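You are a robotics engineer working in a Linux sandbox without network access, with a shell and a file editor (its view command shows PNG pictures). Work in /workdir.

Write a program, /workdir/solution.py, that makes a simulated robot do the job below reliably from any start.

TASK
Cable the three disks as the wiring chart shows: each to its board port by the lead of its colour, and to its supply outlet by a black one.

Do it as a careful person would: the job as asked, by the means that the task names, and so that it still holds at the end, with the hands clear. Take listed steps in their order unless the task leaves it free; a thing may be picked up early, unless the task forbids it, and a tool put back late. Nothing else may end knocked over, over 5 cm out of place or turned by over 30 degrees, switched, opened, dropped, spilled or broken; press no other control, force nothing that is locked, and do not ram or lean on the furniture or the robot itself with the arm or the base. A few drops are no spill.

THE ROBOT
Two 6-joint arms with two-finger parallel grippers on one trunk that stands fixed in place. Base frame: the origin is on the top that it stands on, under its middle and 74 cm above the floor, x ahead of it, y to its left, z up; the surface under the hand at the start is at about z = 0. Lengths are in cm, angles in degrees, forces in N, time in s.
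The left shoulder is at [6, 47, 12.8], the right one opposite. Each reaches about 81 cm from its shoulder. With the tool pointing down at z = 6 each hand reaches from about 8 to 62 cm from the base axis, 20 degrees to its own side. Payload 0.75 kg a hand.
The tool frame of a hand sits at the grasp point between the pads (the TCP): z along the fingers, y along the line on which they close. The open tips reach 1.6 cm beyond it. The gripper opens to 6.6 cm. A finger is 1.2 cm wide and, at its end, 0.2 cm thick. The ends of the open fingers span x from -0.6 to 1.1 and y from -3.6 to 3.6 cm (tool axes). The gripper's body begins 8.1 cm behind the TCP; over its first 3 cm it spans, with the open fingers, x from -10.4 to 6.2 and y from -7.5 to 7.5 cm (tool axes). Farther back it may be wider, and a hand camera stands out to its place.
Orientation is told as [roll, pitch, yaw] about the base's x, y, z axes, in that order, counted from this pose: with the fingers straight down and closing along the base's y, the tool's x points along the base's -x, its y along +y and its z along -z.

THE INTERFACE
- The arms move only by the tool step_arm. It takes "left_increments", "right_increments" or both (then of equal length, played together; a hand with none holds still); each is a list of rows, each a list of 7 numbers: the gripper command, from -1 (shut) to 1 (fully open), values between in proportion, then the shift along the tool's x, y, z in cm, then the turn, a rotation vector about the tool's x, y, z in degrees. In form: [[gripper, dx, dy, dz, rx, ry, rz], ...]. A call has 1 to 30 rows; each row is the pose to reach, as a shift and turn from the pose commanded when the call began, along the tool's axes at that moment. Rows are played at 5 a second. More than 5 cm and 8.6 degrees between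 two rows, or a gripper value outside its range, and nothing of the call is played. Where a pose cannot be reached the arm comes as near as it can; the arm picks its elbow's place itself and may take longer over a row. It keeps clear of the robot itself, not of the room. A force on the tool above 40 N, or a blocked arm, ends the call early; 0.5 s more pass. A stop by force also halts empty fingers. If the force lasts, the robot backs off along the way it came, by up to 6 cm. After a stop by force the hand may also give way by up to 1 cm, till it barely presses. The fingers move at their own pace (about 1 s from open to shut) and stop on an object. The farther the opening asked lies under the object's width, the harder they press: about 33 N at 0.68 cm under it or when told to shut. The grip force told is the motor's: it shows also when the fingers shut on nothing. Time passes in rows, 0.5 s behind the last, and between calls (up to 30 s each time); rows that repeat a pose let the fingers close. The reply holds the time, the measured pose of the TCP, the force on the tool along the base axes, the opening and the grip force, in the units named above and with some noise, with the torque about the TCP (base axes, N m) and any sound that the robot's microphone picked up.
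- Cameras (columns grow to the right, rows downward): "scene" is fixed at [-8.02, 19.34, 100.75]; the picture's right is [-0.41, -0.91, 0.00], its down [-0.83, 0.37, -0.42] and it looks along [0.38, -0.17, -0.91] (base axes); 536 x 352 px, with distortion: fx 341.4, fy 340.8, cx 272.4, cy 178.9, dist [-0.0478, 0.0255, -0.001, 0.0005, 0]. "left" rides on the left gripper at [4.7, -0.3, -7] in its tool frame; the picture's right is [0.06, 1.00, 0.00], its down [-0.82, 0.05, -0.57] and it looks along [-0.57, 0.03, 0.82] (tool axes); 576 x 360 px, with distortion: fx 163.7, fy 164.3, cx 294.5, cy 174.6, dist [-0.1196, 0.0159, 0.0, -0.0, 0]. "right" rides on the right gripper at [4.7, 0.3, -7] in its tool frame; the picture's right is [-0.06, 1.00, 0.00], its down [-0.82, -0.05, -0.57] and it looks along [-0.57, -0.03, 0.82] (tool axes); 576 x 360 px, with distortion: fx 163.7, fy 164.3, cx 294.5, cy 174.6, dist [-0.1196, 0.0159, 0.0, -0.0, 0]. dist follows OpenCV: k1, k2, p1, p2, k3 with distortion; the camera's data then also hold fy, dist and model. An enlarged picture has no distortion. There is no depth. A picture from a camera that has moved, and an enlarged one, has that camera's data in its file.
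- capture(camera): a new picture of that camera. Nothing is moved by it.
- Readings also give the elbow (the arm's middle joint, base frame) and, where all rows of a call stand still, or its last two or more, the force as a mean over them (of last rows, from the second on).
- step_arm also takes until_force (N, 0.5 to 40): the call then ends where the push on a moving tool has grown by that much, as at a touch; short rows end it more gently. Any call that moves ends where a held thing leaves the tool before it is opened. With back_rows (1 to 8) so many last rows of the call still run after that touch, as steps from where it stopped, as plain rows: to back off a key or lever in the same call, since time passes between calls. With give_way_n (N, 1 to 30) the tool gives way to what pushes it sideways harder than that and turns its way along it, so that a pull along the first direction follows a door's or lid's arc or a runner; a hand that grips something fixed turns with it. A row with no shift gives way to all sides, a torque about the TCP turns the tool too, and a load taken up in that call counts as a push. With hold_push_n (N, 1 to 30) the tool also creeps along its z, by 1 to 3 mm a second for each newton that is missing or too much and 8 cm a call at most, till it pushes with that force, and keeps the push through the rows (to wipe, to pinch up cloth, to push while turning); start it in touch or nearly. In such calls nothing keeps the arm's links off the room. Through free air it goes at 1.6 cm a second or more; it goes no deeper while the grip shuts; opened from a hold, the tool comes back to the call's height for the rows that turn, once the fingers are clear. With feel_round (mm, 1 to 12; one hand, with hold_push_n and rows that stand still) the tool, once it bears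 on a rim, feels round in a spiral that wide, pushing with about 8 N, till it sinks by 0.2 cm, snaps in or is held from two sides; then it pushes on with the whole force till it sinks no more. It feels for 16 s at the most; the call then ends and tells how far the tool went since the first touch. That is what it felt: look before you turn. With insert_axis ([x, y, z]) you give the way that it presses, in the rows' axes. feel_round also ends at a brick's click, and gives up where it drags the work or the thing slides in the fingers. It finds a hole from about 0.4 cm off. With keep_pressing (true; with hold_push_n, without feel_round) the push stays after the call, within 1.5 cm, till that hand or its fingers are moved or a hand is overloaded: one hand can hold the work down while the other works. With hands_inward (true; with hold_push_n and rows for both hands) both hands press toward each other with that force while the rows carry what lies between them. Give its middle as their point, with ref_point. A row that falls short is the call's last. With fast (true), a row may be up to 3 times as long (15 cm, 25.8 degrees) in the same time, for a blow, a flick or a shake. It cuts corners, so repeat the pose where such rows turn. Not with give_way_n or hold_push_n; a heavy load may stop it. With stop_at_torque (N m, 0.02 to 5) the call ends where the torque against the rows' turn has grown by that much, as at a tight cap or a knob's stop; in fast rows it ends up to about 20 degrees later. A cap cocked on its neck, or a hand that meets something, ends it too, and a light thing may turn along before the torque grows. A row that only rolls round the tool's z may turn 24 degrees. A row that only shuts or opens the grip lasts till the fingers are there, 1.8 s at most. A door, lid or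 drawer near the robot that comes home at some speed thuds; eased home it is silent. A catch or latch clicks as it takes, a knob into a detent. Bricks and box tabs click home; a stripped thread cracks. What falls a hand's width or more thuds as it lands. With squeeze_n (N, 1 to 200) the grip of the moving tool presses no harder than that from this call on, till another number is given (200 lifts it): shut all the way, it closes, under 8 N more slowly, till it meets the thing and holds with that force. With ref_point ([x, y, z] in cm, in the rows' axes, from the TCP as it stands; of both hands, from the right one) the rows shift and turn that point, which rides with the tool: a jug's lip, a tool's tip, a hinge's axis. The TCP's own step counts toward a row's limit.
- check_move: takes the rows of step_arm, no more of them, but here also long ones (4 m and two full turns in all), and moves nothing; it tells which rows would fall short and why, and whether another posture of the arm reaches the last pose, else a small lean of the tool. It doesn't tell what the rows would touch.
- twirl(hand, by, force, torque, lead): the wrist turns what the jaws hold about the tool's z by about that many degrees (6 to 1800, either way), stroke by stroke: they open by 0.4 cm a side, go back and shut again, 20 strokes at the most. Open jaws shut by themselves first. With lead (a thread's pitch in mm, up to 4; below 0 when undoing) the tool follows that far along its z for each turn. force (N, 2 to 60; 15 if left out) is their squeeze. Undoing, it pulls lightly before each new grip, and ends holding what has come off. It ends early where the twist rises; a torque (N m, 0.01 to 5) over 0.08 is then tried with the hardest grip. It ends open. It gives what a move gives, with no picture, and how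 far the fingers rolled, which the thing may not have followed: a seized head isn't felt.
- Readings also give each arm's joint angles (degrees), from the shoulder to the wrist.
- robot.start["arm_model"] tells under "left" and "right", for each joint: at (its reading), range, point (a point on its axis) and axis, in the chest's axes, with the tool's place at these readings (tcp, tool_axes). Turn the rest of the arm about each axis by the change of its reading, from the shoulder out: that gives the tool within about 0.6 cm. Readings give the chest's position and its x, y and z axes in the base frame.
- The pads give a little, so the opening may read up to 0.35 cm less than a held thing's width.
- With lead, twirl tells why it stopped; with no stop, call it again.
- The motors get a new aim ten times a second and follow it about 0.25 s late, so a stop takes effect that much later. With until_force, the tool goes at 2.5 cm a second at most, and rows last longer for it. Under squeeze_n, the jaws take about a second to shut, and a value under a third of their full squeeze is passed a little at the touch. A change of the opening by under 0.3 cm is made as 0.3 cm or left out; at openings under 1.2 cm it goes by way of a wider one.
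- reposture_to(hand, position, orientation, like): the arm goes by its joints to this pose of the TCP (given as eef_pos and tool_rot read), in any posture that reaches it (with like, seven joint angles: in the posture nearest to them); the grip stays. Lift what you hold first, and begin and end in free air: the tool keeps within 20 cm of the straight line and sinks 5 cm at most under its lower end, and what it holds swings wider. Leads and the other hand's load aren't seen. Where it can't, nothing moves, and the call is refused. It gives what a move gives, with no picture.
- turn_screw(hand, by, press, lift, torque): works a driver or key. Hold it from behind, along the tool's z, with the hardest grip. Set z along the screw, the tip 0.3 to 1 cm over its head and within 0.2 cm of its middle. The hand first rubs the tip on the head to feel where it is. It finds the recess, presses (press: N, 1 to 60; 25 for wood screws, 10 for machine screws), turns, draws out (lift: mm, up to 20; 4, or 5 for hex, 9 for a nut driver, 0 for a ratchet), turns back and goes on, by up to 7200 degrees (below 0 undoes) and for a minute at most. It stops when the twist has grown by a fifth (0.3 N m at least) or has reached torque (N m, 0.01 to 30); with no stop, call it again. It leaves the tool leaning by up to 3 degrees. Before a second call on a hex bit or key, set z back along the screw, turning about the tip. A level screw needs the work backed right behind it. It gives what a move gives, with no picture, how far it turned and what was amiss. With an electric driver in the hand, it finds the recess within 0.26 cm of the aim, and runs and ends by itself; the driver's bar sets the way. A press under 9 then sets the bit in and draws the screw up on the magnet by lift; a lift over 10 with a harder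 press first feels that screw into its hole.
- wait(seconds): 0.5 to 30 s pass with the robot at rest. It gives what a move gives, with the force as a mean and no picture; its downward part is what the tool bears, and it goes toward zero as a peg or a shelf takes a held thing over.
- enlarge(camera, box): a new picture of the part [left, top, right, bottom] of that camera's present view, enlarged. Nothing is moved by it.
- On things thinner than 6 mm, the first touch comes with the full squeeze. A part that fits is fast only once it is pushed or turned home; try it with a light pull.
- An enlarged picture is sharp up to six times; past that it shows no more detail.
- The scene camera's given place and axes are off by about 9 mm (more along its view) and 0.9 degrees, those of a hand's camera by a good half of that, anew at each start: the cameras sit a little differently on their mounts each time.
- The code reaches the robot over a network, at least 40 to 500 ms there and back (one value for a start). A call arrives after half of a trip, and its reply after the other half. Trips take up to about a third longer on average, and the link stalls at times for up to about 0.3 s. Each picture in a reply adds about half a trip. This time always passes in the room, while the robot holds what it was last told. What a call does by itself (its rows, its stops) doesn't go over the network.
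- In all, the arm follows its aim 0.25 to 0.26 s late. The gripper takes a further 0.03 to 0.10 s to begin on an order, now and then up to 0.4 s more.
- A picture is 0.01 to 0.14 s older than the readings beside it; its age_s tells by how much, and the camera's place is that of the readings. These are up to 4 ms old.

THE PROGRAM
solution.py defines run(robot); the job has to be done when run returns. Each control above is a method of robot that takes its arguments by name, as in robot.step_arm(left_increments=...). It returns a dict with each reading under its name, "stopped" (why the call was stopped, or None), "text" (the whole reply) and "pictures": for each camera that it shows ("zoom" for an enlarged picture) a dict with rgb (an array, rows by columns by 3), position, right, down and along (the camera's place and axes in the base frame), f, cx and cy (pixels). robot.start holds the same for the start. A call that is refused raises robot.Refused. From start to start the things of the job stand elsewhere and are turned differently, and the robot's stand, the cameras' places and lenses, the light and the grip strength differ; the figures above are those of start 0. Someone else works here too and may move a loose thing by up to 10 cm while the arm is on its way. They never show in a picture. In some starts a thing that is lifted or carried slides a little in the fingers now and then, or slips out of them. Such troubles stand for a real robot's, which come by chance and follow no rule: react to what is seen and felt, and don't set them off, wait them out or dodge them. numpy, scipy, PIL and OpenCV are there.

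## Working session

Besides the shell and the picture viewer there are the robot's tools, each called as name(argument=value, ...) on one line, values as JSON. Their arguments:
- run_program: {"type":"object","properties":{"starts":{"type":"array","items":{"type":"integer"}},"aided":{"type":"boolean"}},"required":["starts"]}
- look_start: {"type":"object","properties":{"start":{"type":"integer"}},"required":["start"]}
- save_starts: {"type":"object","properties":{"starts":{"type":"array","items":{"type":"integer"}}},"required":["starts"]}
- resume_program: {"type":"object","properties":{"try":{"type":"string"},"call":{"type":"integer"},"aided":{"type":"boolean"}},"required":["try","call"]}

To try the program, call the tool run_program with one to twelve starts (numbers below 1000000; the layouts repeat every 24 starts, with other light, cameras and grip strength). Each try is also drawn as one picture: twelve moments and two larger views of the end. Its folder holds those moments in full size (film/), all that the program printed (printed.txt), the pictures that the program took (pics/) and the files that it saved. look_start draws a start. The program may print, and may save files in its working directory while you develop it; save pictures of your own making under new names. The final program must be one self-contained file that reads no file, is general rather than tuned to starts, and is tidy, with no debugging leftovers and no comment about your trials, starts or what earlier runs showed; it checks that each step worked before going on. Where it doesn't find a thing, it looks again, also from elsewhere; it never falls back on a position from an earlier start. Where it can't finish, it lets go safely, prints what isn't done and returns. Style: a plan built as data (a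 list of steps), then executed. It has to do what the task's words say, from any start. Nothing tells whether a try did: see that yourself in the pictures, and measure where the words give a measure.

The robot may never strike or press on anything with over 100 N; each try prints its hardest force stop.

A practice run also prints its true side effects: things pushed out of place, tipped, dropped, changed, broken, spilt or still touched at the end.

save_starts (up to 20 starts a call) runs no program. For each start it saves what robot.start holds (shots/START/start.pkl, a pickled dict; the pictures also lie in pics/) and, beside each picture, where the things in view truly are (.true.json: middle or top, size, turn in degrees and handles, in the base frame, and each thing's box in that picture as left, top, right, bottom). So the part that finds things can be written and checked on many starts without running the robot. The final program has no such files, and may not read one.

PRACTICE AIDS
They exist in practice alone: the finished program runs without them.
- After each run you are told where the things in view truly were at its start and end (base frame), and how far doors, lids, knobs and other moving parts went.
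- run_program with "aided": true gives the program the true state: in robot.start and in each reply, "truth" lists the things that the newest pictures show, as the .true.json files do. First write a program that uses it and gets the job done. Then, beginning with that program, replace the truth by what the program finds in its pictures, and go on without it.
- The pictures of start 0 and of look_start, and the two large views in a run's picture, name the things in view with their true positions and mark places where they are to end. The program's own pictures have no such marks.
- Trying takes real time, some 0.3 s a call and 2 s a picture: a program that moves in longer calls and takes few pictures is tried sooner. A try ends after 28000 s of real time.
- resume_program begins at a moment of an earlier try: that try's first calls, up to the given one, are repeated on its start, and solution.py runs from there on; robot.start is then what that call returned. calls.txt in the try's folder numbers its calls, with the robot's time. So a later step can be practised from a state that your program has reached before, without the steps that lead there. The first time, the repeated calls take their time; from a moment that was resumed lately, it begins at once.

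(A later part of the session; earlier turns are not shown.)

```bash
cd /workdir && cat src/10_geometry.py src/20_picture.py src/30_tray.py
```

```text
"""Cable three disks to their board ports and supply outlets, as the wiring chart shows.

Lengths are in cm, angles in radians unless a name or a comment says otherwise.
Poses are 4 x 4 matrices.
"""
import collections
import copy
import itertools
import math
import re

import cv2
import numpy as np
from scipy import ndimage
from scipy.optimize import least_squares
from scipy.spatial.transform import Rotation

DEG = math.pi / 180
UP = np.array([0.0, 0.0, 1.0])


class Trouble(Exception):
    """A step did not work."""


def attempt(action, *arguments):
    """Tells whether an action went through without trouble."""
    try:
        action(*arguments)
    except Trouble as trouble:
        print(f"{action.__name__}: {trouble}")
        return False
    return True


# ---------------------------------------------------------------- geometry

def unit(v):
    v = np.asarray(v, float)
    return v / np.linalg.norm(v)


def pose(position=(0, 0, 0), rotation=None):
    T = np.eye(4)
    T[:3, 3] = position
    if rotation is not None:
        T[:3, :3] = rotation
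    return T


def inverse(T):
    return pose(-T[:3, :3].T @ T[:3, 3], T[:3, :3].T)


def apply(T, points):
    return np.asarray(points, float) @ T[:3, :3].T + T[:3, 3]


def shifted(T, shift):
    return pose(T[:3, 3] + shift, T[:3, :3])


def rot_in_plane(a, i, j):
    R = np.zeros(np.shape(a) + (3, 3))
    R[..., i, i] = R[..., j, j] = np.cos(a)
    R[..., j, i], R[..., i, j], R[..., 3 - i - j, 3 - i - j] = np.sin(a), -np.sin(a), 1.0
    return R


def rot_y(a):
    return rot_in_plane(a, 2, 0)


def rot_z(a):
    return rot_in_plane(a, 0, 1)


def pointing(azimuth, pitch):
    """Axes whose z points down, swung up by pitch toward the azimuth, with y level."""
    return rot_z(azimuth) @ rot_y(math.pi - pitch)


def rot(vector):
    return cv2.Rodrigues(np.asarray(vector, float))[0]


def rotvec(R):
    return Rotation.from_matrix(R).as_rotvec()


def axes(z, y):
    """The rotation with this z axis whose y axis is nearest to y."""
    z = unit(z)
    y = unit(np.asarray(y, float) - z * np.dot(y, z))
    return np.column_stack([np.cross(y, z), y, z])


def heading(a):
    return np.array([math.cos(a), math.sin(a), 0.0])


def yaw_of(T):
    return math.atan2(T[1, 0], T[0, 0])


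def wrap(a, period=2 * math.pi):
    return (a + period / 2) % period - period / 2


def difference(A, B):
    """Shift and turn from A to B, along A's axes."""
    D = inverse(A) @ B
    return np.r_[D[:3, 3], rotvec(D[:3, :3])]


def motion(d):
    return pose(d[:3], rot(d[3:]))


def between(A, B, t):
    return A @ motion(difference(A, B) * t)


def gap(A, B):
    """Distance and angle between two poses."""
    d = difference(A, B)
    return np.linalg.norm(d[:3]), np.linalg.norm(d[3:])


# ---------------------------------------------------------------- kinematics

UPPER_ARM, FOREARM, HAND, CRANK = math.hypot(30, 6), 30.0, 20.0, math.atan2(6, 30)
# The ranges within which an arm follows its rows freely.
JOINT_LOW = np.array([-175, -104, 32, -175, -89, -175]) * DEG
JOINT_HIGH = np.array([175, 70, 158, 175, 126, 175]) * DEG


class Chain:
    """The six joints of one arm. sign is 1 for the right arm and -1 for its mirror image."""

    def __init__(self, shoulder, sign):
        self.shoulder, self.sign = np.asarray(shoulder, float), sign

    def links(self, q):
        """Elbow, wrist, TCP and tool axes for one set of joint angles or for rows of them."""
        q = np.transpose(q)
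        swing = rot_z(self.sign * q[0])
        elbow = self.shoulder + (swing @ rot_y(q[1] + CRANK))[..., 2] * UPPER_ARM
        forearm = swing @ rot_y(q[1] + q[2])
        wrist = elbow + forearm[..., 2] * FOREARM
        R = forearm @ rot_z(self.sign * q[3]) @ rot_y(q[4]) @ rot_z(self.sign * q[5])
        return elbow, wrist, wrist + R[..., 2] * HAND, R

    def tool(self, q):
        return pose(*self.links(q)[2:])

    def solve(self, T):
        """The two sets of joint angles that give the tool this pose, or none."""
        d = T[:3, 3] - T[:3, 2] * HAND - self.shoulder
        c = (d @ d - UPPER_ARM ** 2 - FOREARM ** 2) / (2 * UPPER_ARM * FOREARM)
        if abs(c) > 1:
            return []
        bend, swing = math.acos(c), math.atan2(d[1], d[0])
        lean = math.atan2(math.hypot(d[0], d[1]), d[2]) - math.atan2(
            FOREARM * math.sin(bend), UPPER_ARM + FOREARM * c)
        M = (rot_z(swing) @ rot_y(lean + bend)).T @ T[:3, :3]
        return [np.array([self.sign * swing, lean - CRANK, bend + CRANK,
                          self.sign * math.atan2(k * M[1, 2], k * M[0, 2]),
                          k * math.acos(min(1.0, max(-1.0, M[2, 2]))),
                          self.sign * math.atan2(k * M[2, 1], -k * M[2, 0])]) for k in (1, -1)]


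# ---------------------------------------------------------------- pictures and edge models

class Picture:
    """An undistorted picture. camera is the pose of the axes right, down and along."""

    def __init__(self, data, camera):
        self.rgb, self.camera = data["rgb"], camera
        self.f, self.centre = data["f"], np.array([data["cx"], data["cy"]])
        self.size = np.array(self.rgb.shape[1::-1])
        self.root = np.sqrt(self.rgb.astype(np.float32))
        self.soft = cv2.GaussianBlur(self.root, (0, 0), 0.8)
        self.covered = np.zeros(self.rgb.shape[:2], np.uint8)

    def pixels(self, local):
        """Where points given in the camera's axes show."""
        return local[..., :2] / np.maximum(local[..., 2:], 1e-3) * self.f + self.centre

    def project(self, points):
        return self.pixels(apply(inverse(self.camera), points))

    def rays(self, pixels):
        xy = (np.asarray(pixels, float) - self.centre) / self.f
        return np.concatenate([xy, np.ones_like(xy[..., :1])], -1) @ self.camera[:3, :3].T

    def on_level(self, pixels, z):
        rays, eye = self.rays(pixels), self.camera[:3, 3]
        return eye + rays * (z - eye[2]) / np.minimum(rays[..., 2:], -1e-6)

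    def shows(self, pixels, border=3):
        inside = ((pixels > border) & (pixels < self.size - 1 - border)).all(-1)
        u, v = np.moveaxis(np.clip(pixels, 0, self.size - 1).astype(int), -1, 0)
        return inside & (self.covered[v, u] == 0)

    def cover(self, points):
        """Mark what lies within the outline of these points as hidden."""
        cv2.fillConvexPoly(self.covered, cv2.convexHull(self.project(points).round().astype(np.int32)), 1)

    def flat(self, image, plane, size, step):
        """The image as it lies on the xy plane of a pose, with that pose's origin in the middle."""
        x, y = ((np.arange(n) - (n - 1) / 2) * step for n in size)
        grid = np.stack(np.broadcast_arrays(x[None], y[:, None], 0.0), -1)
        pixels = self.project(apply(plane, grid))
        return sample(image, pixels), self.shows(pixels, 0)


def sample(image, pixels):
    u = np.clip(pixels, -1, 2000).astype(np.float32)
    return cv2.remap(image, u[..., 0], u[..., 1], cv2.INTER_LINEAR,
                     borderMode=cv2.BORDER_REPLICATE)


def box_edges(box):
    x, y, z = box[:2], box[2:4], box[4:]
    return ([((x[0], b, c), (x[1], b, c)) for b in y for c in z]
            + [((a, y[0], c), (a, y[1], c)) for a in x for c in z]
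            + [((a, b, z[0]), (a, b, z[1])) for a in x for b in y])


def outline(corners):
    return list(zip(corners, corners[1:] + corners[:1]))


def hidden_by(boxes, eye, points, shrink=0.035):
    """Which points lie behind one of the boxes (x0, x1, y0, y1, z0, z1), seen from eye."""
    boxes = np.asarray(boxes, float).reshape(-1, 6)
    d = (points - eye)[:, None]
    d = np.where(np.abs(d) < 1e-9, 1e-9, d)
    t0, t1 = (boxes[:, 0::2] + shrink - eye) / d, (boxes[:, 1::2] - shrink - eye) / d
    enter, leave = np.minimum(t0, t1).max(2), np.maximum(t0, t1).min(2)
    return ((enter < leave) & (enter < 1) & (leave > 0)).any(1)


class Shape:
    """Straight edges and the boxes that hide them. An edge may name a point on its brighter side."""

    def __init__(self):
        self.edges, self.bright, self.boxes = [], [], []

    def add(self, edges, bright=None):
        self.edges += edges
        self.bright += [(math.nan,) * 3 if bright is None else bright] * len(edges)

    def add_label(self, corners):
        self.add(outline(corners), tuple(np.mean(corners, 0)))

    def add_box(self, box):
        self.boxes.append(box)
        self.add(box_edges(box))

    def marks(self, picture, place, spacing=7):
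        """Points along the edges that show with the shape at place (camera's axes): each one's
        position in the shape, pixel, normal, whether that points to the brighter side, and edge."""
        edges = np.array(self.edges, float)
        ends = apply(place, edges)
        lengths = np.linalg.norm(ends[:, 1] - ends[:, 0], axis=1)
        depth = np.maximum(ends[..., 2].mean(1), 3.0)
        counts = np.clip(lengths * picture.f / depth / spacing, 2, 40).astype(int)
        index = np.repeat(np.arange(len(edges)), counts)
        t = np.concatenate([(np.arange(n) + 1) / (n + 1) for n in counts])[:, None]
        along = (edges[:, 1] - edges[:, 0])[index]
        points = edges[index, 0] + t * along
        local = apply(place, points)
        pixels = picture.pixels(local)
        tangent = picture.pixels(apply(place, points + 0.001 * along)) - pixels
        stretch = np.linalg.norm(tangent, axis=1) + 1e-12
        normals = tangent[:, ::-1] * (-1, 1) / stretch[:, None]
        keep = (local[:, 2] > 1.5) & picture.shows(pixels) & (stretch * 1000 > counts[index])
        keep[keep] = ~hidden_by(self.boxes, inverse(place)[:3, 3], points[keep])
        bright = np.array(self.bright, float)[index]
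        known = ~np.isnan(bright[:, 0])
        inward = picture.pixels(apply(place, points + 0.01 * np.nan_to_num(bright - points))) - pixels
        normals[(inward * normals).sum(1) < 0] *= -1
        return points[keep], pixels[keep], normals[keep], known[keep], index[keep]


def steps_across(picture, pixels, normals, known, reach):
    """The strength of the picture's step at offsets along each normal."""
    offsets = np.arange(-reach - 1, reach + 1.01, 0.5)
    line = pixels[:, None] + offsets[:, None] * normals[:, None]
    along = (normals[:, ::-1] * (-1, 1))[:, None]
    profile = sum(sample(picture.soft, line + k * along) for k in (-2, 0, 2)) / 3
    slope = profile[:, 2:] - profile[:, :-2]
    strength = np.where(known[:, None], slope.sum(2) / 1.73, np.linalg.norm(slope, axis=2))
    return offsets[1:-1], strength


def nearest_steps(offsets, strength, reach):
    """Offset and strength of the best step in each row, preferring near ones."""
    inner = strength[:, 1:-1]
    peaks = np.where((inner >= strength[:, 2:]) & (inner > strength[:, :-2]), inner, 0)
    best = (peaks * np.exp(-0.85 * (offsets[1:-1] / reach) ** 2)).argmax(1)
    rows = np.arange(len(best))
    a, b, c = (strength[rows, best + k] for k in range(3))
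    fine = np.clip(0.25 * (a - c) / np.minimum(a - 2 * b + c, -1e-6), -0.5, 0.5)
    return offsets[best + 1] + fine, peaks[rows, best]


def fit_shape(shape, views, guess, spread, reaches, weak=0.3):
    """Fit a shape's pose to its edges in views, a list of (picture, pose of its camera).

    spread holds the expected errors of the guess along and about the shape's axes. Returns the
    pose and the share of edge points that lie on a step."""
    T, share = guess, 0.0
    stiffness = np.diag(1 / np.square(spread))
    for reach in reaches:
        found = []
        for picture, camera in views:
            points, pixels, normals, known, _ = shape.marks(picture, inverse(camera) @ T)
            if len(points):
                offset, strength = nearest_steps(*steps_across(picture, pixels, normals, known, reach), reach)
                weight = np.clip(strength - weak, 0, 1) * np.where(known, 1.0, 0.5)
                found.append((picture, inverse(camera), points, pixels + offset[:, None] * normals, normals, weight))
        if not found:
            return guess, 0.0
        scale = max(0.3 * reach, 0.7)
        for _ in range(4):
            H, g, hits = stiffness.copy(), stiffness @ difference(T, guess), []
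            for picture, view, points, seen, normals, weight in found:
                place = view @ T
                local = apply(place, points)
                error = ((seen - picture.pixels(local)) * normals).sum(1)
                slope = np.c_[normals, -(normals * local[:, :2]).sum(1) / local[:, 2]]
                slope = slope * (picture.f / local[:, 2:]) @ place[:3, :3]
                J = np.c_[slope, np.cross(points, slope)]
                w = weight / (1 + (error / scale) ** 2) / (2.5 * scale) ** 2
                H += J.T @ (J * w[:, None])
                g += J.T @ (w * error)
                hits.append((np.abs(error) < 1.0) & (weight > 0))
            T = T @ motion(np.linalg.solve(H, g))
        share = float(np.concatenate(hits).mean())
    return T, share


def best_slide(shape, picture, place, reach):
    """The slide of the shape's image, in pixels, that lays its edges best on the picture's."""
    _, pixels, normals, known, _ = shape.marks(picture, place, 10)
    if not len(pixels):
        return np.zeros(2), 0.0
    step = max(1, round(reach / 16))
    grey = cv2.GaussianBlur(picture.root.mean(2), (0, 0), 0.5 + 0.6 * step)
    slopes = np.dstack([cv2.Sobel(grey, cv2.CV_32F, *order) for order in ((1, 0), (0, 1))]) * step / 4
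    k = np.arange(-reach, reach + 1, step, dtype=float)
    slides = np.stack(np.meshgrid(k, k), -1).reshape(-1, 2)
    across = np.einsum("psk,pk->ps", sample(slopes, pixels[:, None] + slides), normals)
    score = np.where(known[:, None], np.clip(across, -2, 2), np.minimum(np.abs(across), 1)).mean(0)
    return slides[score.argmax()], float(score.max())


# ---------------------------------------------------------------- the tray

# Tray frame: origin on the table under the row of board ports, x toward the disks, y to the left.
PLATE = (-11.06, 11.83, -16.47, 16.47, 0.0, 0.86)
BOARD = (-10.38, 3.58, 0.72, 15.70, 1.63, 1.79)
SUPPLY = (-10.35, -0.44, -15.67, -2.23, 0.86, 7.10)
HEAT_SINK = (-9.39, -5.8, 9.07, 13.0, 1.79, 3.24)
PORT_Y = (12.7, 8.2, 3.7)
OUTLET_Y = (-4.51, -9.01, -13.51)
DISK_Y = (10.5, 0.0, -10.5)
DISK_X, DISK_TOP = 8.89, 11.15


def level_rectangle(x0, x1, y0, y1, z):
    return [(x0, y0, z), (x0, y1, z), (x1, y1, z), (x1, y0, z)]


def tray_shape():
    shape = Shape()
    for box in (PLATE, BOARD, SUPPLY):
        shape.add_box(box)
    shape.boxes.append(HEAT_SINK)
    for y in PORT_Y:
        shape.add_label(level_rectangle(-3.51, -1.27, y - 1.12, y + 1.12, BOARD[5]))
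        shape.add_box((-0.43, 0.43, y - 0.9, y + 0.9, BOARD[5], 2.65))
    for y in OUTLET_Y:
        shape.add_label(level_rectangle(-5.41, -3.37, y - 1.01, y + 1.01, SUPPLY[5]))
        shape.boxes.append((-2.63, -1.47, y - 0.9, y + 0.9, SUPPLY[5], 7.96))
    for y in DISK_Y:
        shape.add_label([(8.41, y + side * 3.02, z) for side, z in ((-1, 3.14), (1, 3.14), (1, 10.71), (-1, 10.71))])
        shape.add_box((8.42, 9.36, y - 3.5, y + 3.5, 2.72, DISK_TOP))
        shape.add_box((8.13, 9.65, y - 3.8, y + 3.8, PLATE[5], 2.72))
        shape.add_box((8.46, 9.32, y + 0.9, y + 2.7, DISK_TOP, 11.99))
        shape.boxes.append((8.46, 9.32, y - 2.75, y - 0.05, DISK_TOP, 11.99))
    return shape


TRAY, TRAY_REACHES = tray_shape(), (9, 7, 5, 4, 3, 2, 2)


def tray_features(picture):
    """Brightness and greenness, each of about unit contrast."""
    red, green, blue = np.moveaxis(picture.soft, 2, 0)
    return np.dstack([picture.soft.mean(2) / 6, (green - np.maximum(red, blue * 0.95)) / 2.0])


def top_template(box, labels, green, step):
    """How the top of the board or the supply looks from above, and the labels' places in it."""
    middle = np.array([box[0] + box[1], box[2] + box[3]]) / 2
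    x, y = (middle[k] + np.arange(-n, n + 1) * step for k, n in enumerate(
        (round((box[1] - box[0] + 1.6) / 2 / step), round((box[3] - box[2] + 1.6) / 2 / step))))
    x, y = np.meshgrid(x, y)
    inside = (x > box[0]) & (x < box[1]) & (y > box[2]) & (y < box[3])
    template = np.dstack([np.where(inside, 0.0, 0.5), np.where(inside, green, 0.0)])
    for lx, ly in labels:
        template[(np.abs(x - lx) < 1.05) & (np.abs(y - ly) < 1.05)] = (1.2, 0.0)
    return template.astype(np.float32), middle


def refit_tray(picture, tray, shift, angle):
    """The pose of a tray that is within about this shift and angle of a pose, and the fit's share."""
    slide, _ = best_slide(TRAY, picture, inverse(picture.camera) @ tray, 32)
    turn = picture.camera @ pose(rotation=rot(np.array([-slide[1], slide[0], 0]) / picture.f)) @ inverse(picture.camera)
    centre = picture.on_level(picture.size / 2, 5)
    return fit_shape(TRAY, [(picture, picture.camera)], shifted(tray, apply(turn, centre) - centre),
                     np.array([shift] * 3 + [angle] * 3), TRAY_REACHES)


def find_tray(picture, middle):
    """The tray's pose from a picture that shows the board and the supply, and the fit's share."""
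    step, size = 0.33, (130, 200)
    parts = [(BOARD, [(-2.4, y) for y in PORT_Y], 1.0), (SUPPLY, [(-4.4, y) for y in OUTLET_Y], 0.0)]
    templates = [top_template(*part, step) for part in parts]
    features, best = tray_features(picture), (-1.0,)
    for yaw in np.arange(-36, 37, 4) * DEG:
        maps = []
        for (box, _, _), (template, offset) in zip(parts, templates):
            plane = pose((*middle, box[5]), rot_z(yaw)) @ pose((*offset, 0))
            flat, _ = picture.flat(features, plane, np.add(size, template.shape[1::-1]) - 1, step)
            flat += np.random.default_rng(0).normal(0, 0.03, flat.shape).astype(np.float32)
            maps.append(cv2.matchTemplate(flat, template, cv2.TM_CCOEFF_NORMED))
        total = maps[0] + cv2.dilate(maps[1], np.ones((11, 11), np.uint8))
        row, column = np.unravel_index(total.argmax(), total.shape)
        if total[row, column] > best[0]:
            near = np.full_like(total, -1)
            window = np.s_[max(row - 5, 0):row + 6, max(column - 5, 0):column + 6]
            near[window] = maps[1][window]
            cells = [(column, row), np.unravel_index(near.argmax(), near.shape)[::-1]]
            best = (total[row, column], [pose((*middle, 0), rot_z(yaw)) @ pose(
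                (*((np.array(cell) - (np.array(size) - 1) / 2) * step), 0)) for cell in cells])
    points = [[(*label, box[5]) for label in labels] for box, labels, _ in parts]
    seen = picture.project(np.concatenate([apply(T, p) for T, p in zip(best[1], points)]))
    points, guess = np.concatenate(points), best[1][0]
    spread = np.array([2, 2, 1.5, 3 * DEG, 3 * DEG, 4 * DEG])
    d = least_squares(lambda d: np.r_[(picture.project(apply(guess @ motion(d), points)) - seen).ravel() / 2,
                                      d / spread], np.zeros(6)).x
    return fit_shape(TRAY, [(picture, picture.camera)], guess @ motion(d), spread, (7, 6, 5, 4, 3, 2, 2))
```

```bash
cd /workdir && cat src/40_plug.py src/45_chart.py src/50_arm.py
```

```text
# ---------------------------------------------------------------- plugs

NOSE, LENGTH, RADIUS, BEVEL = 0.745, 3.0, 0.08, 0.075
# Colours as the logarithms of red over green and of green over blue.
HUES = {"table": (0.23, 0.40), "black": (0.02, 0.05), "red": (0.85, 0.17),
        "yellow": (0.19, 1.05), "blue": (-0.55, -0.44), "green": (-0.4, 0.34)}


def corners_of(box):
    return np.array(list(itertools.product(box[:2], box[2:4], box[4:])), float)


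class Plug:
    """A kind of plug. Its frame lies at the tip of the nose, z pointing on, y along the width."""

    def __init__(self, name, thickness, width, nose_thickness, nose_width, nose=NOSE):
        self.name, self.thickness, self.width, self.nose_width = name, thickness, width, nose_width
        x, y, nx, ny = thickness / 2, width / 2, nose_thickness / 2, nose_width / 2
        self.body = corners_of((RADIUS - x, x - RADIUS, RADIUS - y, y - RADIUS, RADIUS - LENGTH, -nose - RADIUS))
        self.nose = np.vstack([corners_of((-nx, nx, -ny, ny, -nose, -BEVEL)),
                               corners_of((BEVEL - nx, nx - BEVEL, BEVEL - ny, ny - BEVEL, -BEVEL, 0))])
        self.tail = corners_of((-0.25, 0.25, -0.25, 0.25, -LENGTH - 1, -LENGTH))
        self.boxes = [(-x, x, -y, y, -LENGTH, -nose), (BEVEL - nx, nx - BEVEL, BEVEL - ny, ny - BEVEL, -nose - 0.1, 0),
                      (-0.35, 0.35, -0.4, 0.4, -LENGTH - 1.5, 0.1 - LENGTH)]
        self.outlines = [(self.body, RADIUS), (self.nose, 0.0)]

    def sunk(self):
        """This kind with its nose out of sight in a socket."""
        kind = copy.copy(self)
        kind.outlines, kind.boxes = self.outlines[:1], self.boxes[::2]
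        return kind

    def marks(self, picture, place, spacing=5):
        """As Shape.marks, for the outlines of the body and the nose."""
        shape, eye = Shape(), inverse(place)[:3, 3]
        shape.boxes = self.boxes
        for corners, radius in self.outlines:
            hull = cv2.convexHull(picture.pixels(apply(place, corners)).astype(np.float32), returnPoints=False)
            for a, b in outline(list(corners[hull[:, 0]])):
                normal = unit(np.cross(a - eye, b - eye))
                normal *= radius * np.sign(normal @ (a - corners.mean(0)))
                if radius or max(a[2], b[2]) > -0.1:
                    shape.add([(a + normal, b + normal)])
        return shape.marks(picture, place, spacing)

    def drawn(self, R, step, half):
        """Body with tail, nose, and a ring round both, seen along z with the plug turned by R."""
        layers = []
        for parts in ((self.body + np.sign(self.body - self.body.mean(0)) * RADIUS * 0.7, self.tail), (self.nose,)):
            layer = np.zeros((2 * half + 1,) * 2, np.uint8)
            for corners in parts:
                pixels = ((corners + (0, 0, LENGTH / 2)) @ R.T)[:, :2] / step + half
                cv2.fillConvexPoly(layer, cv2.convexHull((pixels * 16).round().astype(np.int32)), 1, shift=4)
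            layers.append(layer)
        both = layers[0] | layers[1]
        ring = cv2.dilate(both, disc(0.5 / step)) - cv2.dilate(both, disc(0.1 / step))
        return [np.float32(layer / max(layer.sum(), 1)) for layer in (layers[0], both - layers[0], ring)]


DATA = Plug("data", 0.8, 1.6, 0.53, 1.4)
WIDE = Plug("wide", 0.8, 2.5, 0.53, 2.3)
THICK = Plug("thick", 1.08, 1.6, 0.81, 1.3, 0.785)
MIDDLE = pose((0, 0, -LENGTH / 2))


def disc(radius):
    return cv2.getStructuringElement(cv2.MORPH_ELLIPSE, (2 * round(radius) + 1,) * 2)


def kinds_of(colour):
    return (WIDE, THICK) if colour == "black" else (DATA,)


def colour_masks(picture):
    """For each colour of a lead, and for the table, which pixels have it."""
    light = np.log(picture.soft ** 2 + 4)
    hue = light[..., :2] - light[..., 1:]
    wood = np.linalg.norm(hue - HUES["table"], axis=2) < 0.16
    level = 110.0
    if wood.mean() > 0.05:
        hue -= np.clip(np.median(hue[wood], axis=0) - HUES["table"], -0.1, 0.1)
        level = np.median(picture.rgb[wood])
    label = np.argmin([np.linalg.norm(hue - value, axis=2) for value in HUES.values()], axis=0)
    masks = {name: label == k for k, name in enumerate(HUES)}
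    dark = picture.rgb.max(2) < 0.4 * level
    masks["black"] = (masks["black"] & (picture.rgb.min(2) < 1.15 * level)) | (masks["table"] & dark)
    return {name: mask.astype(np.float32) for name, mask in masks.items()}


def match_plug(views, colour, points, choices):
    """The best of choices, pairs of a kind and a rotation, for a plug with its middle at one of points.

    views are pairs of a picture and its masks. Returns a score of up to 1, the kind and the pose."""
    step, half, centre = 0.08, 36, points.mean(0)
    scores = np.zeros((len(choices), len(points)), np.float32)
    for picture, masks in views:
        eye = picture.camera[:3, 3]
        plane = pose(centre, axes(centre - eye, picture.camera[:3, 1]))
        local = (points - eye) @ plane[:3, :3]
        cells = (local[:, :2] / local[:, 2:] * np.linalg.norm(centre - eye) / step).round().astype(int)
        reach = np.abs(cells).max()
        (own, shown), (dark, _) = (picture.flat(masks[name], plane, (2 * (half + reach) + 1,) * 2, step)
                                   for name in (colour, "black"))
        own, dark = (np.where(shown, layer, 0.3).astype(np.float32) for layer in (own, dark))
        for row, (kind, R) in zip(scores, choices):
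            body, nose, ring = kind.drawn(plane[:3, :3].T @ R, step, half)
            score = (cv2.matchTemplate(own, 0.7 * body - ring, cv2.TM_CCORR)
                     + cv2.matchTemplate(dark, 0.3 * nose, cv2.TM_CCORR))
            row += score[cells[:, 1] + reach, cells[:, 0] + reach] / len(views)
    choice, point = np.unravel_index(scores.argmax(), scores.shape)
    kind, R = choices[choice]
    return float(scores.max()), kind, pose(points[point], R) @ inverse(MIDDLE)


def grid(centre, reaches, step):
    return np.stack(np.meshgrid(*(np.arange(-reach, reach + 1e-6, step) for reach in reaches)), -1).reshape(-1, 3) + centre


def middle_of(place):
    return apply(place, MIDDLE[:3, 3])


def fit_plug(kind, pictures, guess, spread, error=0.25):
    """Fit a plug that is within about error of guess to its outline in pictures."""
    last = pictures[-1]
    reach = np.clip(error * last.f / np.linalg.norm(guess[:3, 3] - last.camera[:3, 3]), 3, 24)
    reaches = np.geomspace(reach, max(2.0, reach / 6), 6).round().astype(int)
    return fit_shape(kind, [(picture, picture.camera) for picture in pictures], guess, np.array(spread), reaches)


def refit_plug(picture, colour, kind, guess, spread, error):
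    """Fit a plug that may have shifted by error, seeking it by its colour and by its outline."""
    points = apply(guess, grid(MIDDLE[:3, 3], (0, error, error), 0.1))
    starts = [guess, match_plug([(picture, colour_masks(picture))], colour, points, [(kind, guess[:3, :3])])[2]]
    starts += [guess @ MIDDLE @ pose(rotation=rot_y(k * spread[4])) @ inverse(MIDDLE) for k in (-3, 3)]
    local = inverse(picture.camera) @ guess
    for depth in np.array([-1.5, 0, 1.5]) * spread[0]:
        place = shifted(local, unit(middle_of(local)) * depth)
        scale = middle_of(place)[2] / picture.f
        slide, _ = best_slide(kind, picture, place, round(error / scale))
        starts.append(picture.camera @ shifted(place, (*(slide * scale), 0)))
    fits = [fit_plug(kind, [picture], start, spread) for start in starts]
    best = max(fits, key=lambda fit: fit[1] - 0.04 * abs(difference(guess, fit[0])[4]) / max(spread[4], 3 * DEG))
    return fit_plug(kind, [picture], best[0], spread, 0.12)


def lying(azimuth):
    """The axes of a plug that lies flat with its nose toward azimuth."""
    return pointing(azimuth + math.pi, -90 * DEG)


Sighting = collections.namedtuple("Sighting", "score colour kind place crowding")
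LYING_SPREAD = (0.15, 0.5, 0.5, 10 * DEG, 2 * DEG, 2 * DEG)


def crowding(picture, table, kind, place):
    """How much of the table beside a plug, where a finger goes, is taken by something else."""
    shares = []
    for side in (1, -1):
        points = grid((-0.1, side * (kind.width / 2 + 0.6), -2.6), (0, 0.4, 1.2), 0.1)
        points = points[~hidden_by(kind.boxes, apply(inverse(place), picture.camera[:3, 3]), points, -0.15)]
        shares.append(1 - sample(table, picture.project(apply(place, points))[None]).mean() if len(points) else 0.0)
    return max(shares)


def plugs_on_table(picture, colour, centre, size, free):
    """Sightings of plugs in a window on the table. free tells which points may hold one."""
    step, masks, eye = 0.1, colour_masks(picture), picture.camera[:3, 3]
    plane, cells, found = pose((*centre[:2], 0.5)), (np.array(size) / step).astype(int), []
    flat, shown = picture.flat(masks[colour], plane, cells, step)
    depth = ndimage.distance_transform_edt(cv2.morphologyEx(
        ((flat > 0.5) & shown).astype(np.uint8), cv2.MORPH_CLOSE, disc(1))) * step
    depth = cv2.GaussianBlur(depth, (0, 0), 2.0)
    choices = [(kind, lying(azimuth * DEG)) for kind in kinds_of(colour) for azimuth in range(0, 360, 10)]
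    for row, column in np.argwhere((depth > 0.4) & (depth < 1.6) & (depth >= cv2.dilate(depth, disc(14)))):
        point = apply(plane, (*((column, row) - (cells - 1) / 2) * step, 0))
        if not free(point):
            continue
        score, kind, place = match_plug([(picture, masks)], colour, grid(point, (0.9, 0.9, 0), 0.1), choices)
        if score > 0.5:
            ray = middle_of(place) - eye
            place = shifted(place, ray * ((kind.thickness / 2 - eye[2]) / ray[2] - 1))
            place, share = fit_plug(kind, [picture], place, LYING_SPREAD)
            found.append(Sighting(score * share, colour, kind, place, crowding(picture, masks["table"], kind, place)))
    return found


def cables_on_table(picture, colour, centre, size, free):
    """Points of cables in a window on the table, each with the cable's azimuth there."""
    step = 0.1
    plane, cells = pose((*centre[:2], 0.25)), (np.array(size) / step).astype(int)
    flat, shown = picture.flat(colour_masks(picture)[colour], plane, cells, step)
    mask = ((flat > 0.5) & shown).astype(np.uint8)
    thick = cv2.dilate(cv2.erode(mask, disc(5)), disc(20))
    points = (np.argwhere(cv2.erode(mask, disc(1)) > thick)[:, ::-1] - (cells - 1) / 2) * step + centre[:2]
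    found = []
    for point in points[np.unique((points / 2.5).round(), axis=0, return_index=True)[1]]:
        near = points[np.linalg.norm(points - point, axis=1) < 1.5]
        middle = np.r_[near.mean(0), 0.25]
        _, extents, directions = np.linalg.svd((near - middle[:2]) / math.sqrt(len(near)), full_matrices=False)
        if extents[0] > 0.7 and extents[-1] < 0.2 and free(middle):
            found.append((middle, math.atan2(directions[0, 1], directions[0, 0])))
    return found


HANGING_SPREAD = (0.5, 0.5, 0.5, 8 * DEG, 8 * DEG, 12 * DEG)
# How a plug may be turned at the end of a bent and twisted cable.
BENDS = np.array([rot(heading(2 * math.pi * side / count) * tilt * DEG) @ rot_z(twist * DEG)
                  for tilt, count in ((0, 1), (22, 6), (44, 11), (66, 15), (88, 16))
                  for side in range(count) for twist in range(-60, 91, 30)])


def blob(views, colour, points):
    """Of points, the one at which all views show a patch of a plug's size in this colour."""
    values = []
    for picture, masks in views:
        scale = picture.f / np.linalg.norm(points.mean(0) - picture.camera[:3, 3])
        inner, outer = (cv2.GaussianBlur(masks[colour], (0, 0), size * scale) for size in (0.45, 1.8))
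        pixels = picture.project(points)
        u, v = np.clip(pixels, 0, picture.size - 1).astype(int).T
        values.append(np.where(picture.shows(pixels), (inner - outer)[v, u], 0))
    return points[(np.min(values, axis=0) + np.mean(values, axis=0)).argmax()]


def hanging_plug(pictures, colour, kind, guess, space):
    """The score and the pose of a plug that hangs at one of the points of space, from pictures from unlike sides."""
    def match(points, R, turns):
        return match_plug(views, colour, points, [(kind, R @ turn) for turn in turns])[::2]

    def small_turns(*angles):
        return [rot(np.array(turn) * DEG) for turn in itertools.product(*angles)]

    def refined(place):
        score, place = match(grid(middle_of(place), [0.8] * 3, 0.16), place[:3, :3], small_turns((-10, 0, 10), (-10, 0, 10), [0]))
        fits = [fit_plug(kind, pictures, place @ MIDDLE @ pose(rotation=turn) @ inverse(MIDDLE), HANGING_SPREAD, 0.3)
                for turn in small_turns((-7, 7), (-8, 8), (-22, 0, 22))]
        place, share = fit_plug(kind, pictures, max(fits, key=lambda fit: fit[1])[0], HANGING_SPREAD, 0.15)
        return score * share, place

    views, R = [(picture, colour_masks(picture)) for picture in pictures], guess[:3, :3]
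    found = [refined(match(space, R, small_turns((-18, 0, 18), (-18, 0, 18), [0]))[1])]
    if found[0][0] < 0.45:
        found += [refined(match(grid(centre, [0.9] * 3, 0.18), R, turns)[1])
                  for centre in (middle_of(found[0][1]), blob(views, colour, space)) for turns in np.split(BENDS, [42, 108])]
    return max(found, key=lambda fit: fit[0])
# ---------------------------------------------------------------- the wiring chart

# The chart's frame lies on the table under the middle of the card's lower edge, with x to the back.
# On the card, x runs to the right from there and y downward.
CARD = pose((0, 0, 6.95), pointing(0, 60 * DEG) @ rot_z(-90 * DEG))
STAND = (0, 17, -21.3, 21.3, 0, 7)
SHEET = (-21.2, 21.2, -30.4, 0, 0, 3)
GREEN_FIELD = (-20.0, -1.3, -9.2, -1.25)
FIELDS = [GREEN_FIELD, (1.3, 20.0, -9.2, -1.25)] + [(x - 4.65, x + 4.65, -25.9, -20.2) for x in (-12.7, 0, 12.7)]
DATA_LINES, POWER_LINES = (-14.85, -2.15, 10.55), (-10.6, 2.1, 14.8)
PORT_LINES, OUTLET_LINES = (-17.45, -12.8, -8.1), (5.5, 11.5, 17.5)
LINES_FROM, LINES_TO = -19.3, -9.5
INKS = {"paper": (1, 1, 1), "black": (0.25, 0.25, 0.25), "red": (0.9, 0.35, 0.3),
        "yellow": (1, 0.88, 0.35), "blue": (0.35, 0.55, 0.9)}


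def chart_shape():
    shape = Shape()
    for field in FIELDS:
        corners = apply(CARD, level_rectangle(*field, 0))
        for a, b in outline(list(corners)):
            shape.add([(a, b)], tuple(a + b - corners.mean(0)))
    return shape


CHART = chart_shape()


def find_chart(picture, yaw):
    """The chart's pose, or None. It is sought round each patch of the green of its board field."""
    _, _, stats, centres = cv2.connectedComponentsWithStats(colour_masks(picture)["green"].astype(np.uint8))
    field = apply(CARD, np.mean(level_rectangle(*GREEN_FIELD, 0), 0))
    spread, fits = np.array([1.5, 1.5, 0.3, 0.5 * DEG, 1 * DEG, 5 * DEG]), [(None, 0.55)]
    for centre in centres[1:][stats[1:, cv2.CC_STAT_AREA] > 600]:
        for turn in range(-30, 31, 5):
            guess = pose(picture.on_level(centre, field[2]), rot_z(yaw + turn * DEG)) @ pose(-field)
            fits.append(fit_shape(CHART, [(picture, picture.camera)], guess, spread, (16, 12, 8, 5, 3, 2, 2)))
    return max(fits, key=lambda fit: fit[1])[0]


def read_chart(picture, chart):
    """For each disk its lead's colour, its board port and its supply outlet; None if that isn't clear."""
    step, size = 0.1, (400, round((LINES_TO - LINES_FROM) / 0.1))
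    flat, _ = picture.flat(picture.rgb, chart @ CARD @ pose((0, (LINES_FROM + LINES_TO) / 2, 0)), size, step)
    tint = flat / np.maximum(cv2.morphologyEx(cv2.blur(flat, (3, 3)), cv2.MORPH_CLOSE, disc(9)), 1.0)
    label = np.argmin([np.linalg.norm(tint - value, axis=2) for value in INKS.values()], axis=0)
    inks = {name: cv2.dilate(np.uint8(label == k), disc(3)) for k, name in enumerate(INKS)}

    def joined(colour, start, end):
        """How completely a line runs down from start, across, and down again to end."""
        a, b = (round(x / step + size[0] / 2) for x in (start, end))
        ink = inks[colour]
        return max(min(ink[:row, a].mean(), ink[row, min(a, b):max(a, b) + 1].mean(), ink[row:, b].mean())
                   for row in range(4, size[1] - 4, 2))

    orders = list(itertools.permutations(range(3)))
    data = max((min(map(joined, colours, DATA_LINES, np.take(PORT_LINES, order))), colours, order)
               for colours in itertools.permutations(("red", "yellow", "blue")) for order in orders)
    power = max((min(map(joined, ["black"] * 3, POWER_LINES, np.take(OUTLET_LINES, order))), order) for order in orders)
    if min(data[0], power[0]) < 0.8:
        return None
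    return {disk + 1: (data[1][disk], data[2][disk] + 1, power[1][disk] + 1) for disk in range(3)}


# ---------------------------------------------------------------- the arms

OPEN, TIP = 6.6, 1.6
FINGERS = pose((0.3, 0, 0.1))  # the hand's frame, on the fingers' middle line, in the tool frame
SIGHT = rot_y(-8 * DEG)[:, 2]  # the camera's line of sight past the fingers, in the tool's axes
# By how much the command must lead a joint that falls or rises, for friction and weight.
LEAD_FALLING = np.array([-0.12, -1.5, -0.6, -0.4, -0.35, -0.1]) * DEG
LEAD_RISING = np.array([0.12, -0.2, -0.2, 0.1, 0.3, 0.1]) * DEG
STIFFNESS = np.array([150, 250, 350, 70, 100, 20]) * 100  # of the joints, in N cm per radian
JOINT_MARGIN = 4 * DEG
STRAIGHT_WRIST = 10 * DEG  # with the wrist bent less than this, the tool's pose doesn't fix the joints


def camera_pose(data):
    return pose(data["position"], Rotation.from_matrix(
        np.column_stack([data["right"], data["down"], data["along"]])).as_matrix())


def frame(lens, camera, points):
    """The box round these points in the picture of a camera with this lens and pose."""
    local = apply(inverse(camera), points)
    xy = local[:, :2] / np.maximum(local[:, 2:], 1.0)
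    r2 = np.minimum((xy ** 2).sum(1, keepdims=True), 6)
    pixels = xy * (1 + lens["dist"][0] * r2 + lens["dist"][1] * r2 ** 2) * lens["f"] + (lens["cx"], lens["cy"])
    size = np.array(lens["rgb"].shape[1::-1], float)
    low, high = np.clip(pixels.min(0), 0, size), np.clip(pixels.max(0), 0, size)
    half = size * max(((high - low) / size).max(), 1 / 6) / 2
    middle = np.clip((low + high) / 2, half, size - half)
    return np.r_[middle - half, middle + half].tolist()


def finger_corners(opening, side):
    """The corners of a fingertip's outline as its camera sees it, from outside to inside."""
    y = opening / 2
    return [(1.02, side * (y + 1.57), TIP - 3), (0.52, side * y, TIP),
            (-0.52, side * y, TIP), (-2.0, side * (y + 0.41), TIP - 4)]


def finger_shape(opening):
    shape = Shape()
    for side in (1, -1):
        corners = finger_corners(opening, side)
        for edge, outside in zip(outline(corners), ((3, 0, 5), (0, 0, 5), (-2, 0, 0))):
            shape.add([edge], outside)
    return shape


class Arm:
    """One arm: what it was told, what it reads, and where its fingers and its camera truly are.

    The true joint angles are the readings plus offsets; bend leads from the tool frame that they
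    give to the hand's frame at the fingers; mount is the camera's pose in the hand's frame."""

    def __init__(self, side, start):
        self.side, self.lens = side, start["pictures"][side]
        shoulder = np.add(start["chest position"], start["arm_model"][side]["point"][1])
        self.chain = Chain(shoulder, 1 if side == "right" else -1)
        self.offsets, self.bend = np.zeros(6), FINGERS
        self.read(start)
        self.given_mount = inverse(self.reading) @ camera_pose(self.lens)
        self.mount = inverse(FINGERS) @ self.given_mount
        self.opening, self.load, self.miss = OPEN, np.zeros(3), np.eye(4)
        self.in_step = False  # whether the arm's command is known exactly
        self.take_command(self.reading, self.joints)

    def read(self, reply):
        def value(name):
            return np.array(reply[f"{self.side}_{name}"], float)

        turn = Rotation.from_euler("xyz", value("tool_rot"), degrees=True).as_matrix()
        self.reading = pose(value("eef_pos"), turn @ pointing(0, 0))
        self.joints = np.delete(value("joint angles"), 2) * DEG
        self.width, self.force = float(value("gripper_width")), value("contact_force")

    def take_command(self, tool, near):
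        """Note that the arm is told to be at this pose of the tool, with its joints near these."""
        self.command, self.lead, self.strain = tool, np.zeros(6), np.zeros(6)
        self.told = next((q for q in self.chain.solve(tool) if np.abs(q - near).max() < 5 * DEG), near)

    def truly(self, reading, joints):
        """The hand's pose for a reading of the tool's pose and of the joints."""
        return reading @ inverse(self.chain.tool(joints)) @ self.hand_at(joints + self.offsets)

    def hand_at(self, angles):
        return self.chain.tool(angles) @ self.bend

    @property
    def hand(self):
        return self.truly(self.reading, self.joints)

    @property
    def aim(self):
        """The true joint angles that the present command stands for."""
        return self.told + self.offsets

    def postures(self, hand, near=None, slack=1.0):
        """The joint angles within range that put the hand at this pose, nearest first."""
        near = self.aim if near is None else near
        low, high = JOINT_LOW + JOINT_MARGIN * slack, JOINT_HIGH - JOINT_MARGIN * slack
        found = [q for q in self.chain.solve(hand @ inverse(self.bend))
                 if (q - self.offsets > low).all() and (q - self.offsets < high).all()
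                 and abs(q[4] - self.offsets[4]) > STRAIGHT_WRIST + 5 * DEG * slack]
        return sorted(found, key=lambda q: np.abs(q - near).sum())

    def track(self, hands, start=None, slack=1.0):
        """Joint angles along straight lines through these poses, or None if the arm can't follow."""
        path = [self.aim if start is None else start]
        for goal in hands:
            origin = self.hand_at(path[-1])
            distance, angle = gap(origin, goal)
            count = math.ceil(max(distance / 1.5, angle / (5 * DEG), 1))
            for k in range(1, count + 1):
                found = self.postures(between(origin, goal, k / count), path[-1], slack)
                if not found or np.abs(found[0] - path[-1]).max() > 35 * DEG:
                    return None
                path.append(found[0])

    def strain_for(self, point, force):
        """By how much the joints' commands must lead them for the hand to press at a point of its frame."""
        moves = [apply(self.hand_at(self.aim + step), point) - apply(self.hand_at(self.aim), point) for step in 1e-4 * np.eye(6)]
        return np.array(moves) @ force / 1e-4 / STIFFNESS

    def rows(self, path, strains):
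        """Rows of step_arm for a path of true joint angles, and the state after the last of them."""
        told, lead, rows = self.told, self.lead, []
        for angles, strain in zip(path, strains):
            lead = np.clip(lead + 3 * (angles - self.offsets - told), LEAD_FALLING, LEAD_RISING)
            told = angles - self.offsets
            command = self.chain.tool(told + lead + strain)
            step = difference(self.command, command)
            rows.append([self.opening / OPEN * 2 - 1, *step[:3].tolist(), *(step[3:] / DEG).tolist()])
        return rows, (told, lead, strain, command)

    def watching(self, target, azimuth, pitch, distance):
        """The hand's pose in which its camera looks past the fingers at a target."""
        R = pointing(azimuth, pitch)
        return pose(target - R @ (self.mount[:3, 3] + distance * SIGHT), R)

    def cover_fingers(self, picture):
        for side in (1, -1):
            corners = picture.pixels(apply(inverse(self.mount), finger_corners(self.width, side)))
            inner = corners[3] + unit(corners[3] - corners[2]) * 1500
            polygon = np.vstack([corners[0] + (side * 1500, 0), corners, inner, inner + (side * 1500, 0)])
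            polygon = polygon.round().astype(np.int32)
            cv2.fillPoly(picture.covered, [polygon], 1)
            cv2.polylines(picture.covered, [polygon], True, 1, 5)

    def find_mount(self, pictures):
        """Tie the camera to the open fingers, from like pictures of them against unlike grounds."""
        first = pictures[0]
        rgb = np.max([picture.rgb for picture in pictures], axis=0)
        picture = Picture({"rgb": rgb, "f": first.f, "cx": first.centre[0], "cy": first.centre[1]}, self.given_mount)
        shape, best = finger_shape(self.width), (-1.0, None)
        for depth in np.arange(-2.0, 2.01, 0.2):
            place = pose((0, 0, depth)) @ inverse(self.given_mount) @ FINGERS
            slide, score = best_slide(shape, picture, place, 96)
            if score > best[0]:
                best = (score, shifted(place, (*(slide * apply(place, (0, 0, TIP))[2] / picture.f), 0)))
        spread = np.array([1, 1, 1, 0.02 * DEG, 0.02 * DEG, 0.02 * DEG])
        place, _ = fit_shape(shape, [(picture, np.eye(4))], best[1], spread, (12, 8, 6))
        spread[3:] = 0.4 * DEG
        place, share = fit_shape(shape, [(picture, np.eye(4))], place, spread, (4, 3, 2))
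        if share < 0.6:
            raise Trouble(f"the {self.side} camera doesn't show its fingers clearly")
        self.mount = inverse(place)


def calibrate(arms, sightings, tray):
    """Fit the arms' offsets and the tray's pose to sightings of the tray; returns that pose.

    A sighting holds the arm, its reading, its joint readings and the tray's pose in its camera."""
    spread = np.r_[[0.6, 0.3, 0.5, 1, 1, 1], [0.15] * 3, [0.3] * 3] * np.r_[[2 * DEG] * 6, [1] * 3, [DEG] * 3]
    middle = pose((0, 0, 4))

    def adopt(x):
        for arm, part in zip(arms, x[4:].reshape(2, 12) * spread):
            arm.offsets, arm.bend = part[:6], FINGERS @ motion(part[6:])
        return pose((tray[0, 3] + x[0], tray[1, 3] + x[1], x[2]), rot_z(x[3] * DEG + yaw_of(tray)))

    def residuals(x):
        place = adopt(x) @ middle
        errors = np.array([difference(place, arm.truly(reading, joints) @ arm.mount @ seen @ middle)
                           for arm, reading, joints, seen in sightings]) / np.r_[[0.15] * 3, [0.35 * DEG] * 3]
        return np.r_[(errors / (1 + errors ** 2 / 9) ** 0.25).ravel(), x[2] / 0.2, x[4:]]

    return adopt(least_squares(residuals, np.zeros(28), max_nfev=8).x)
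```

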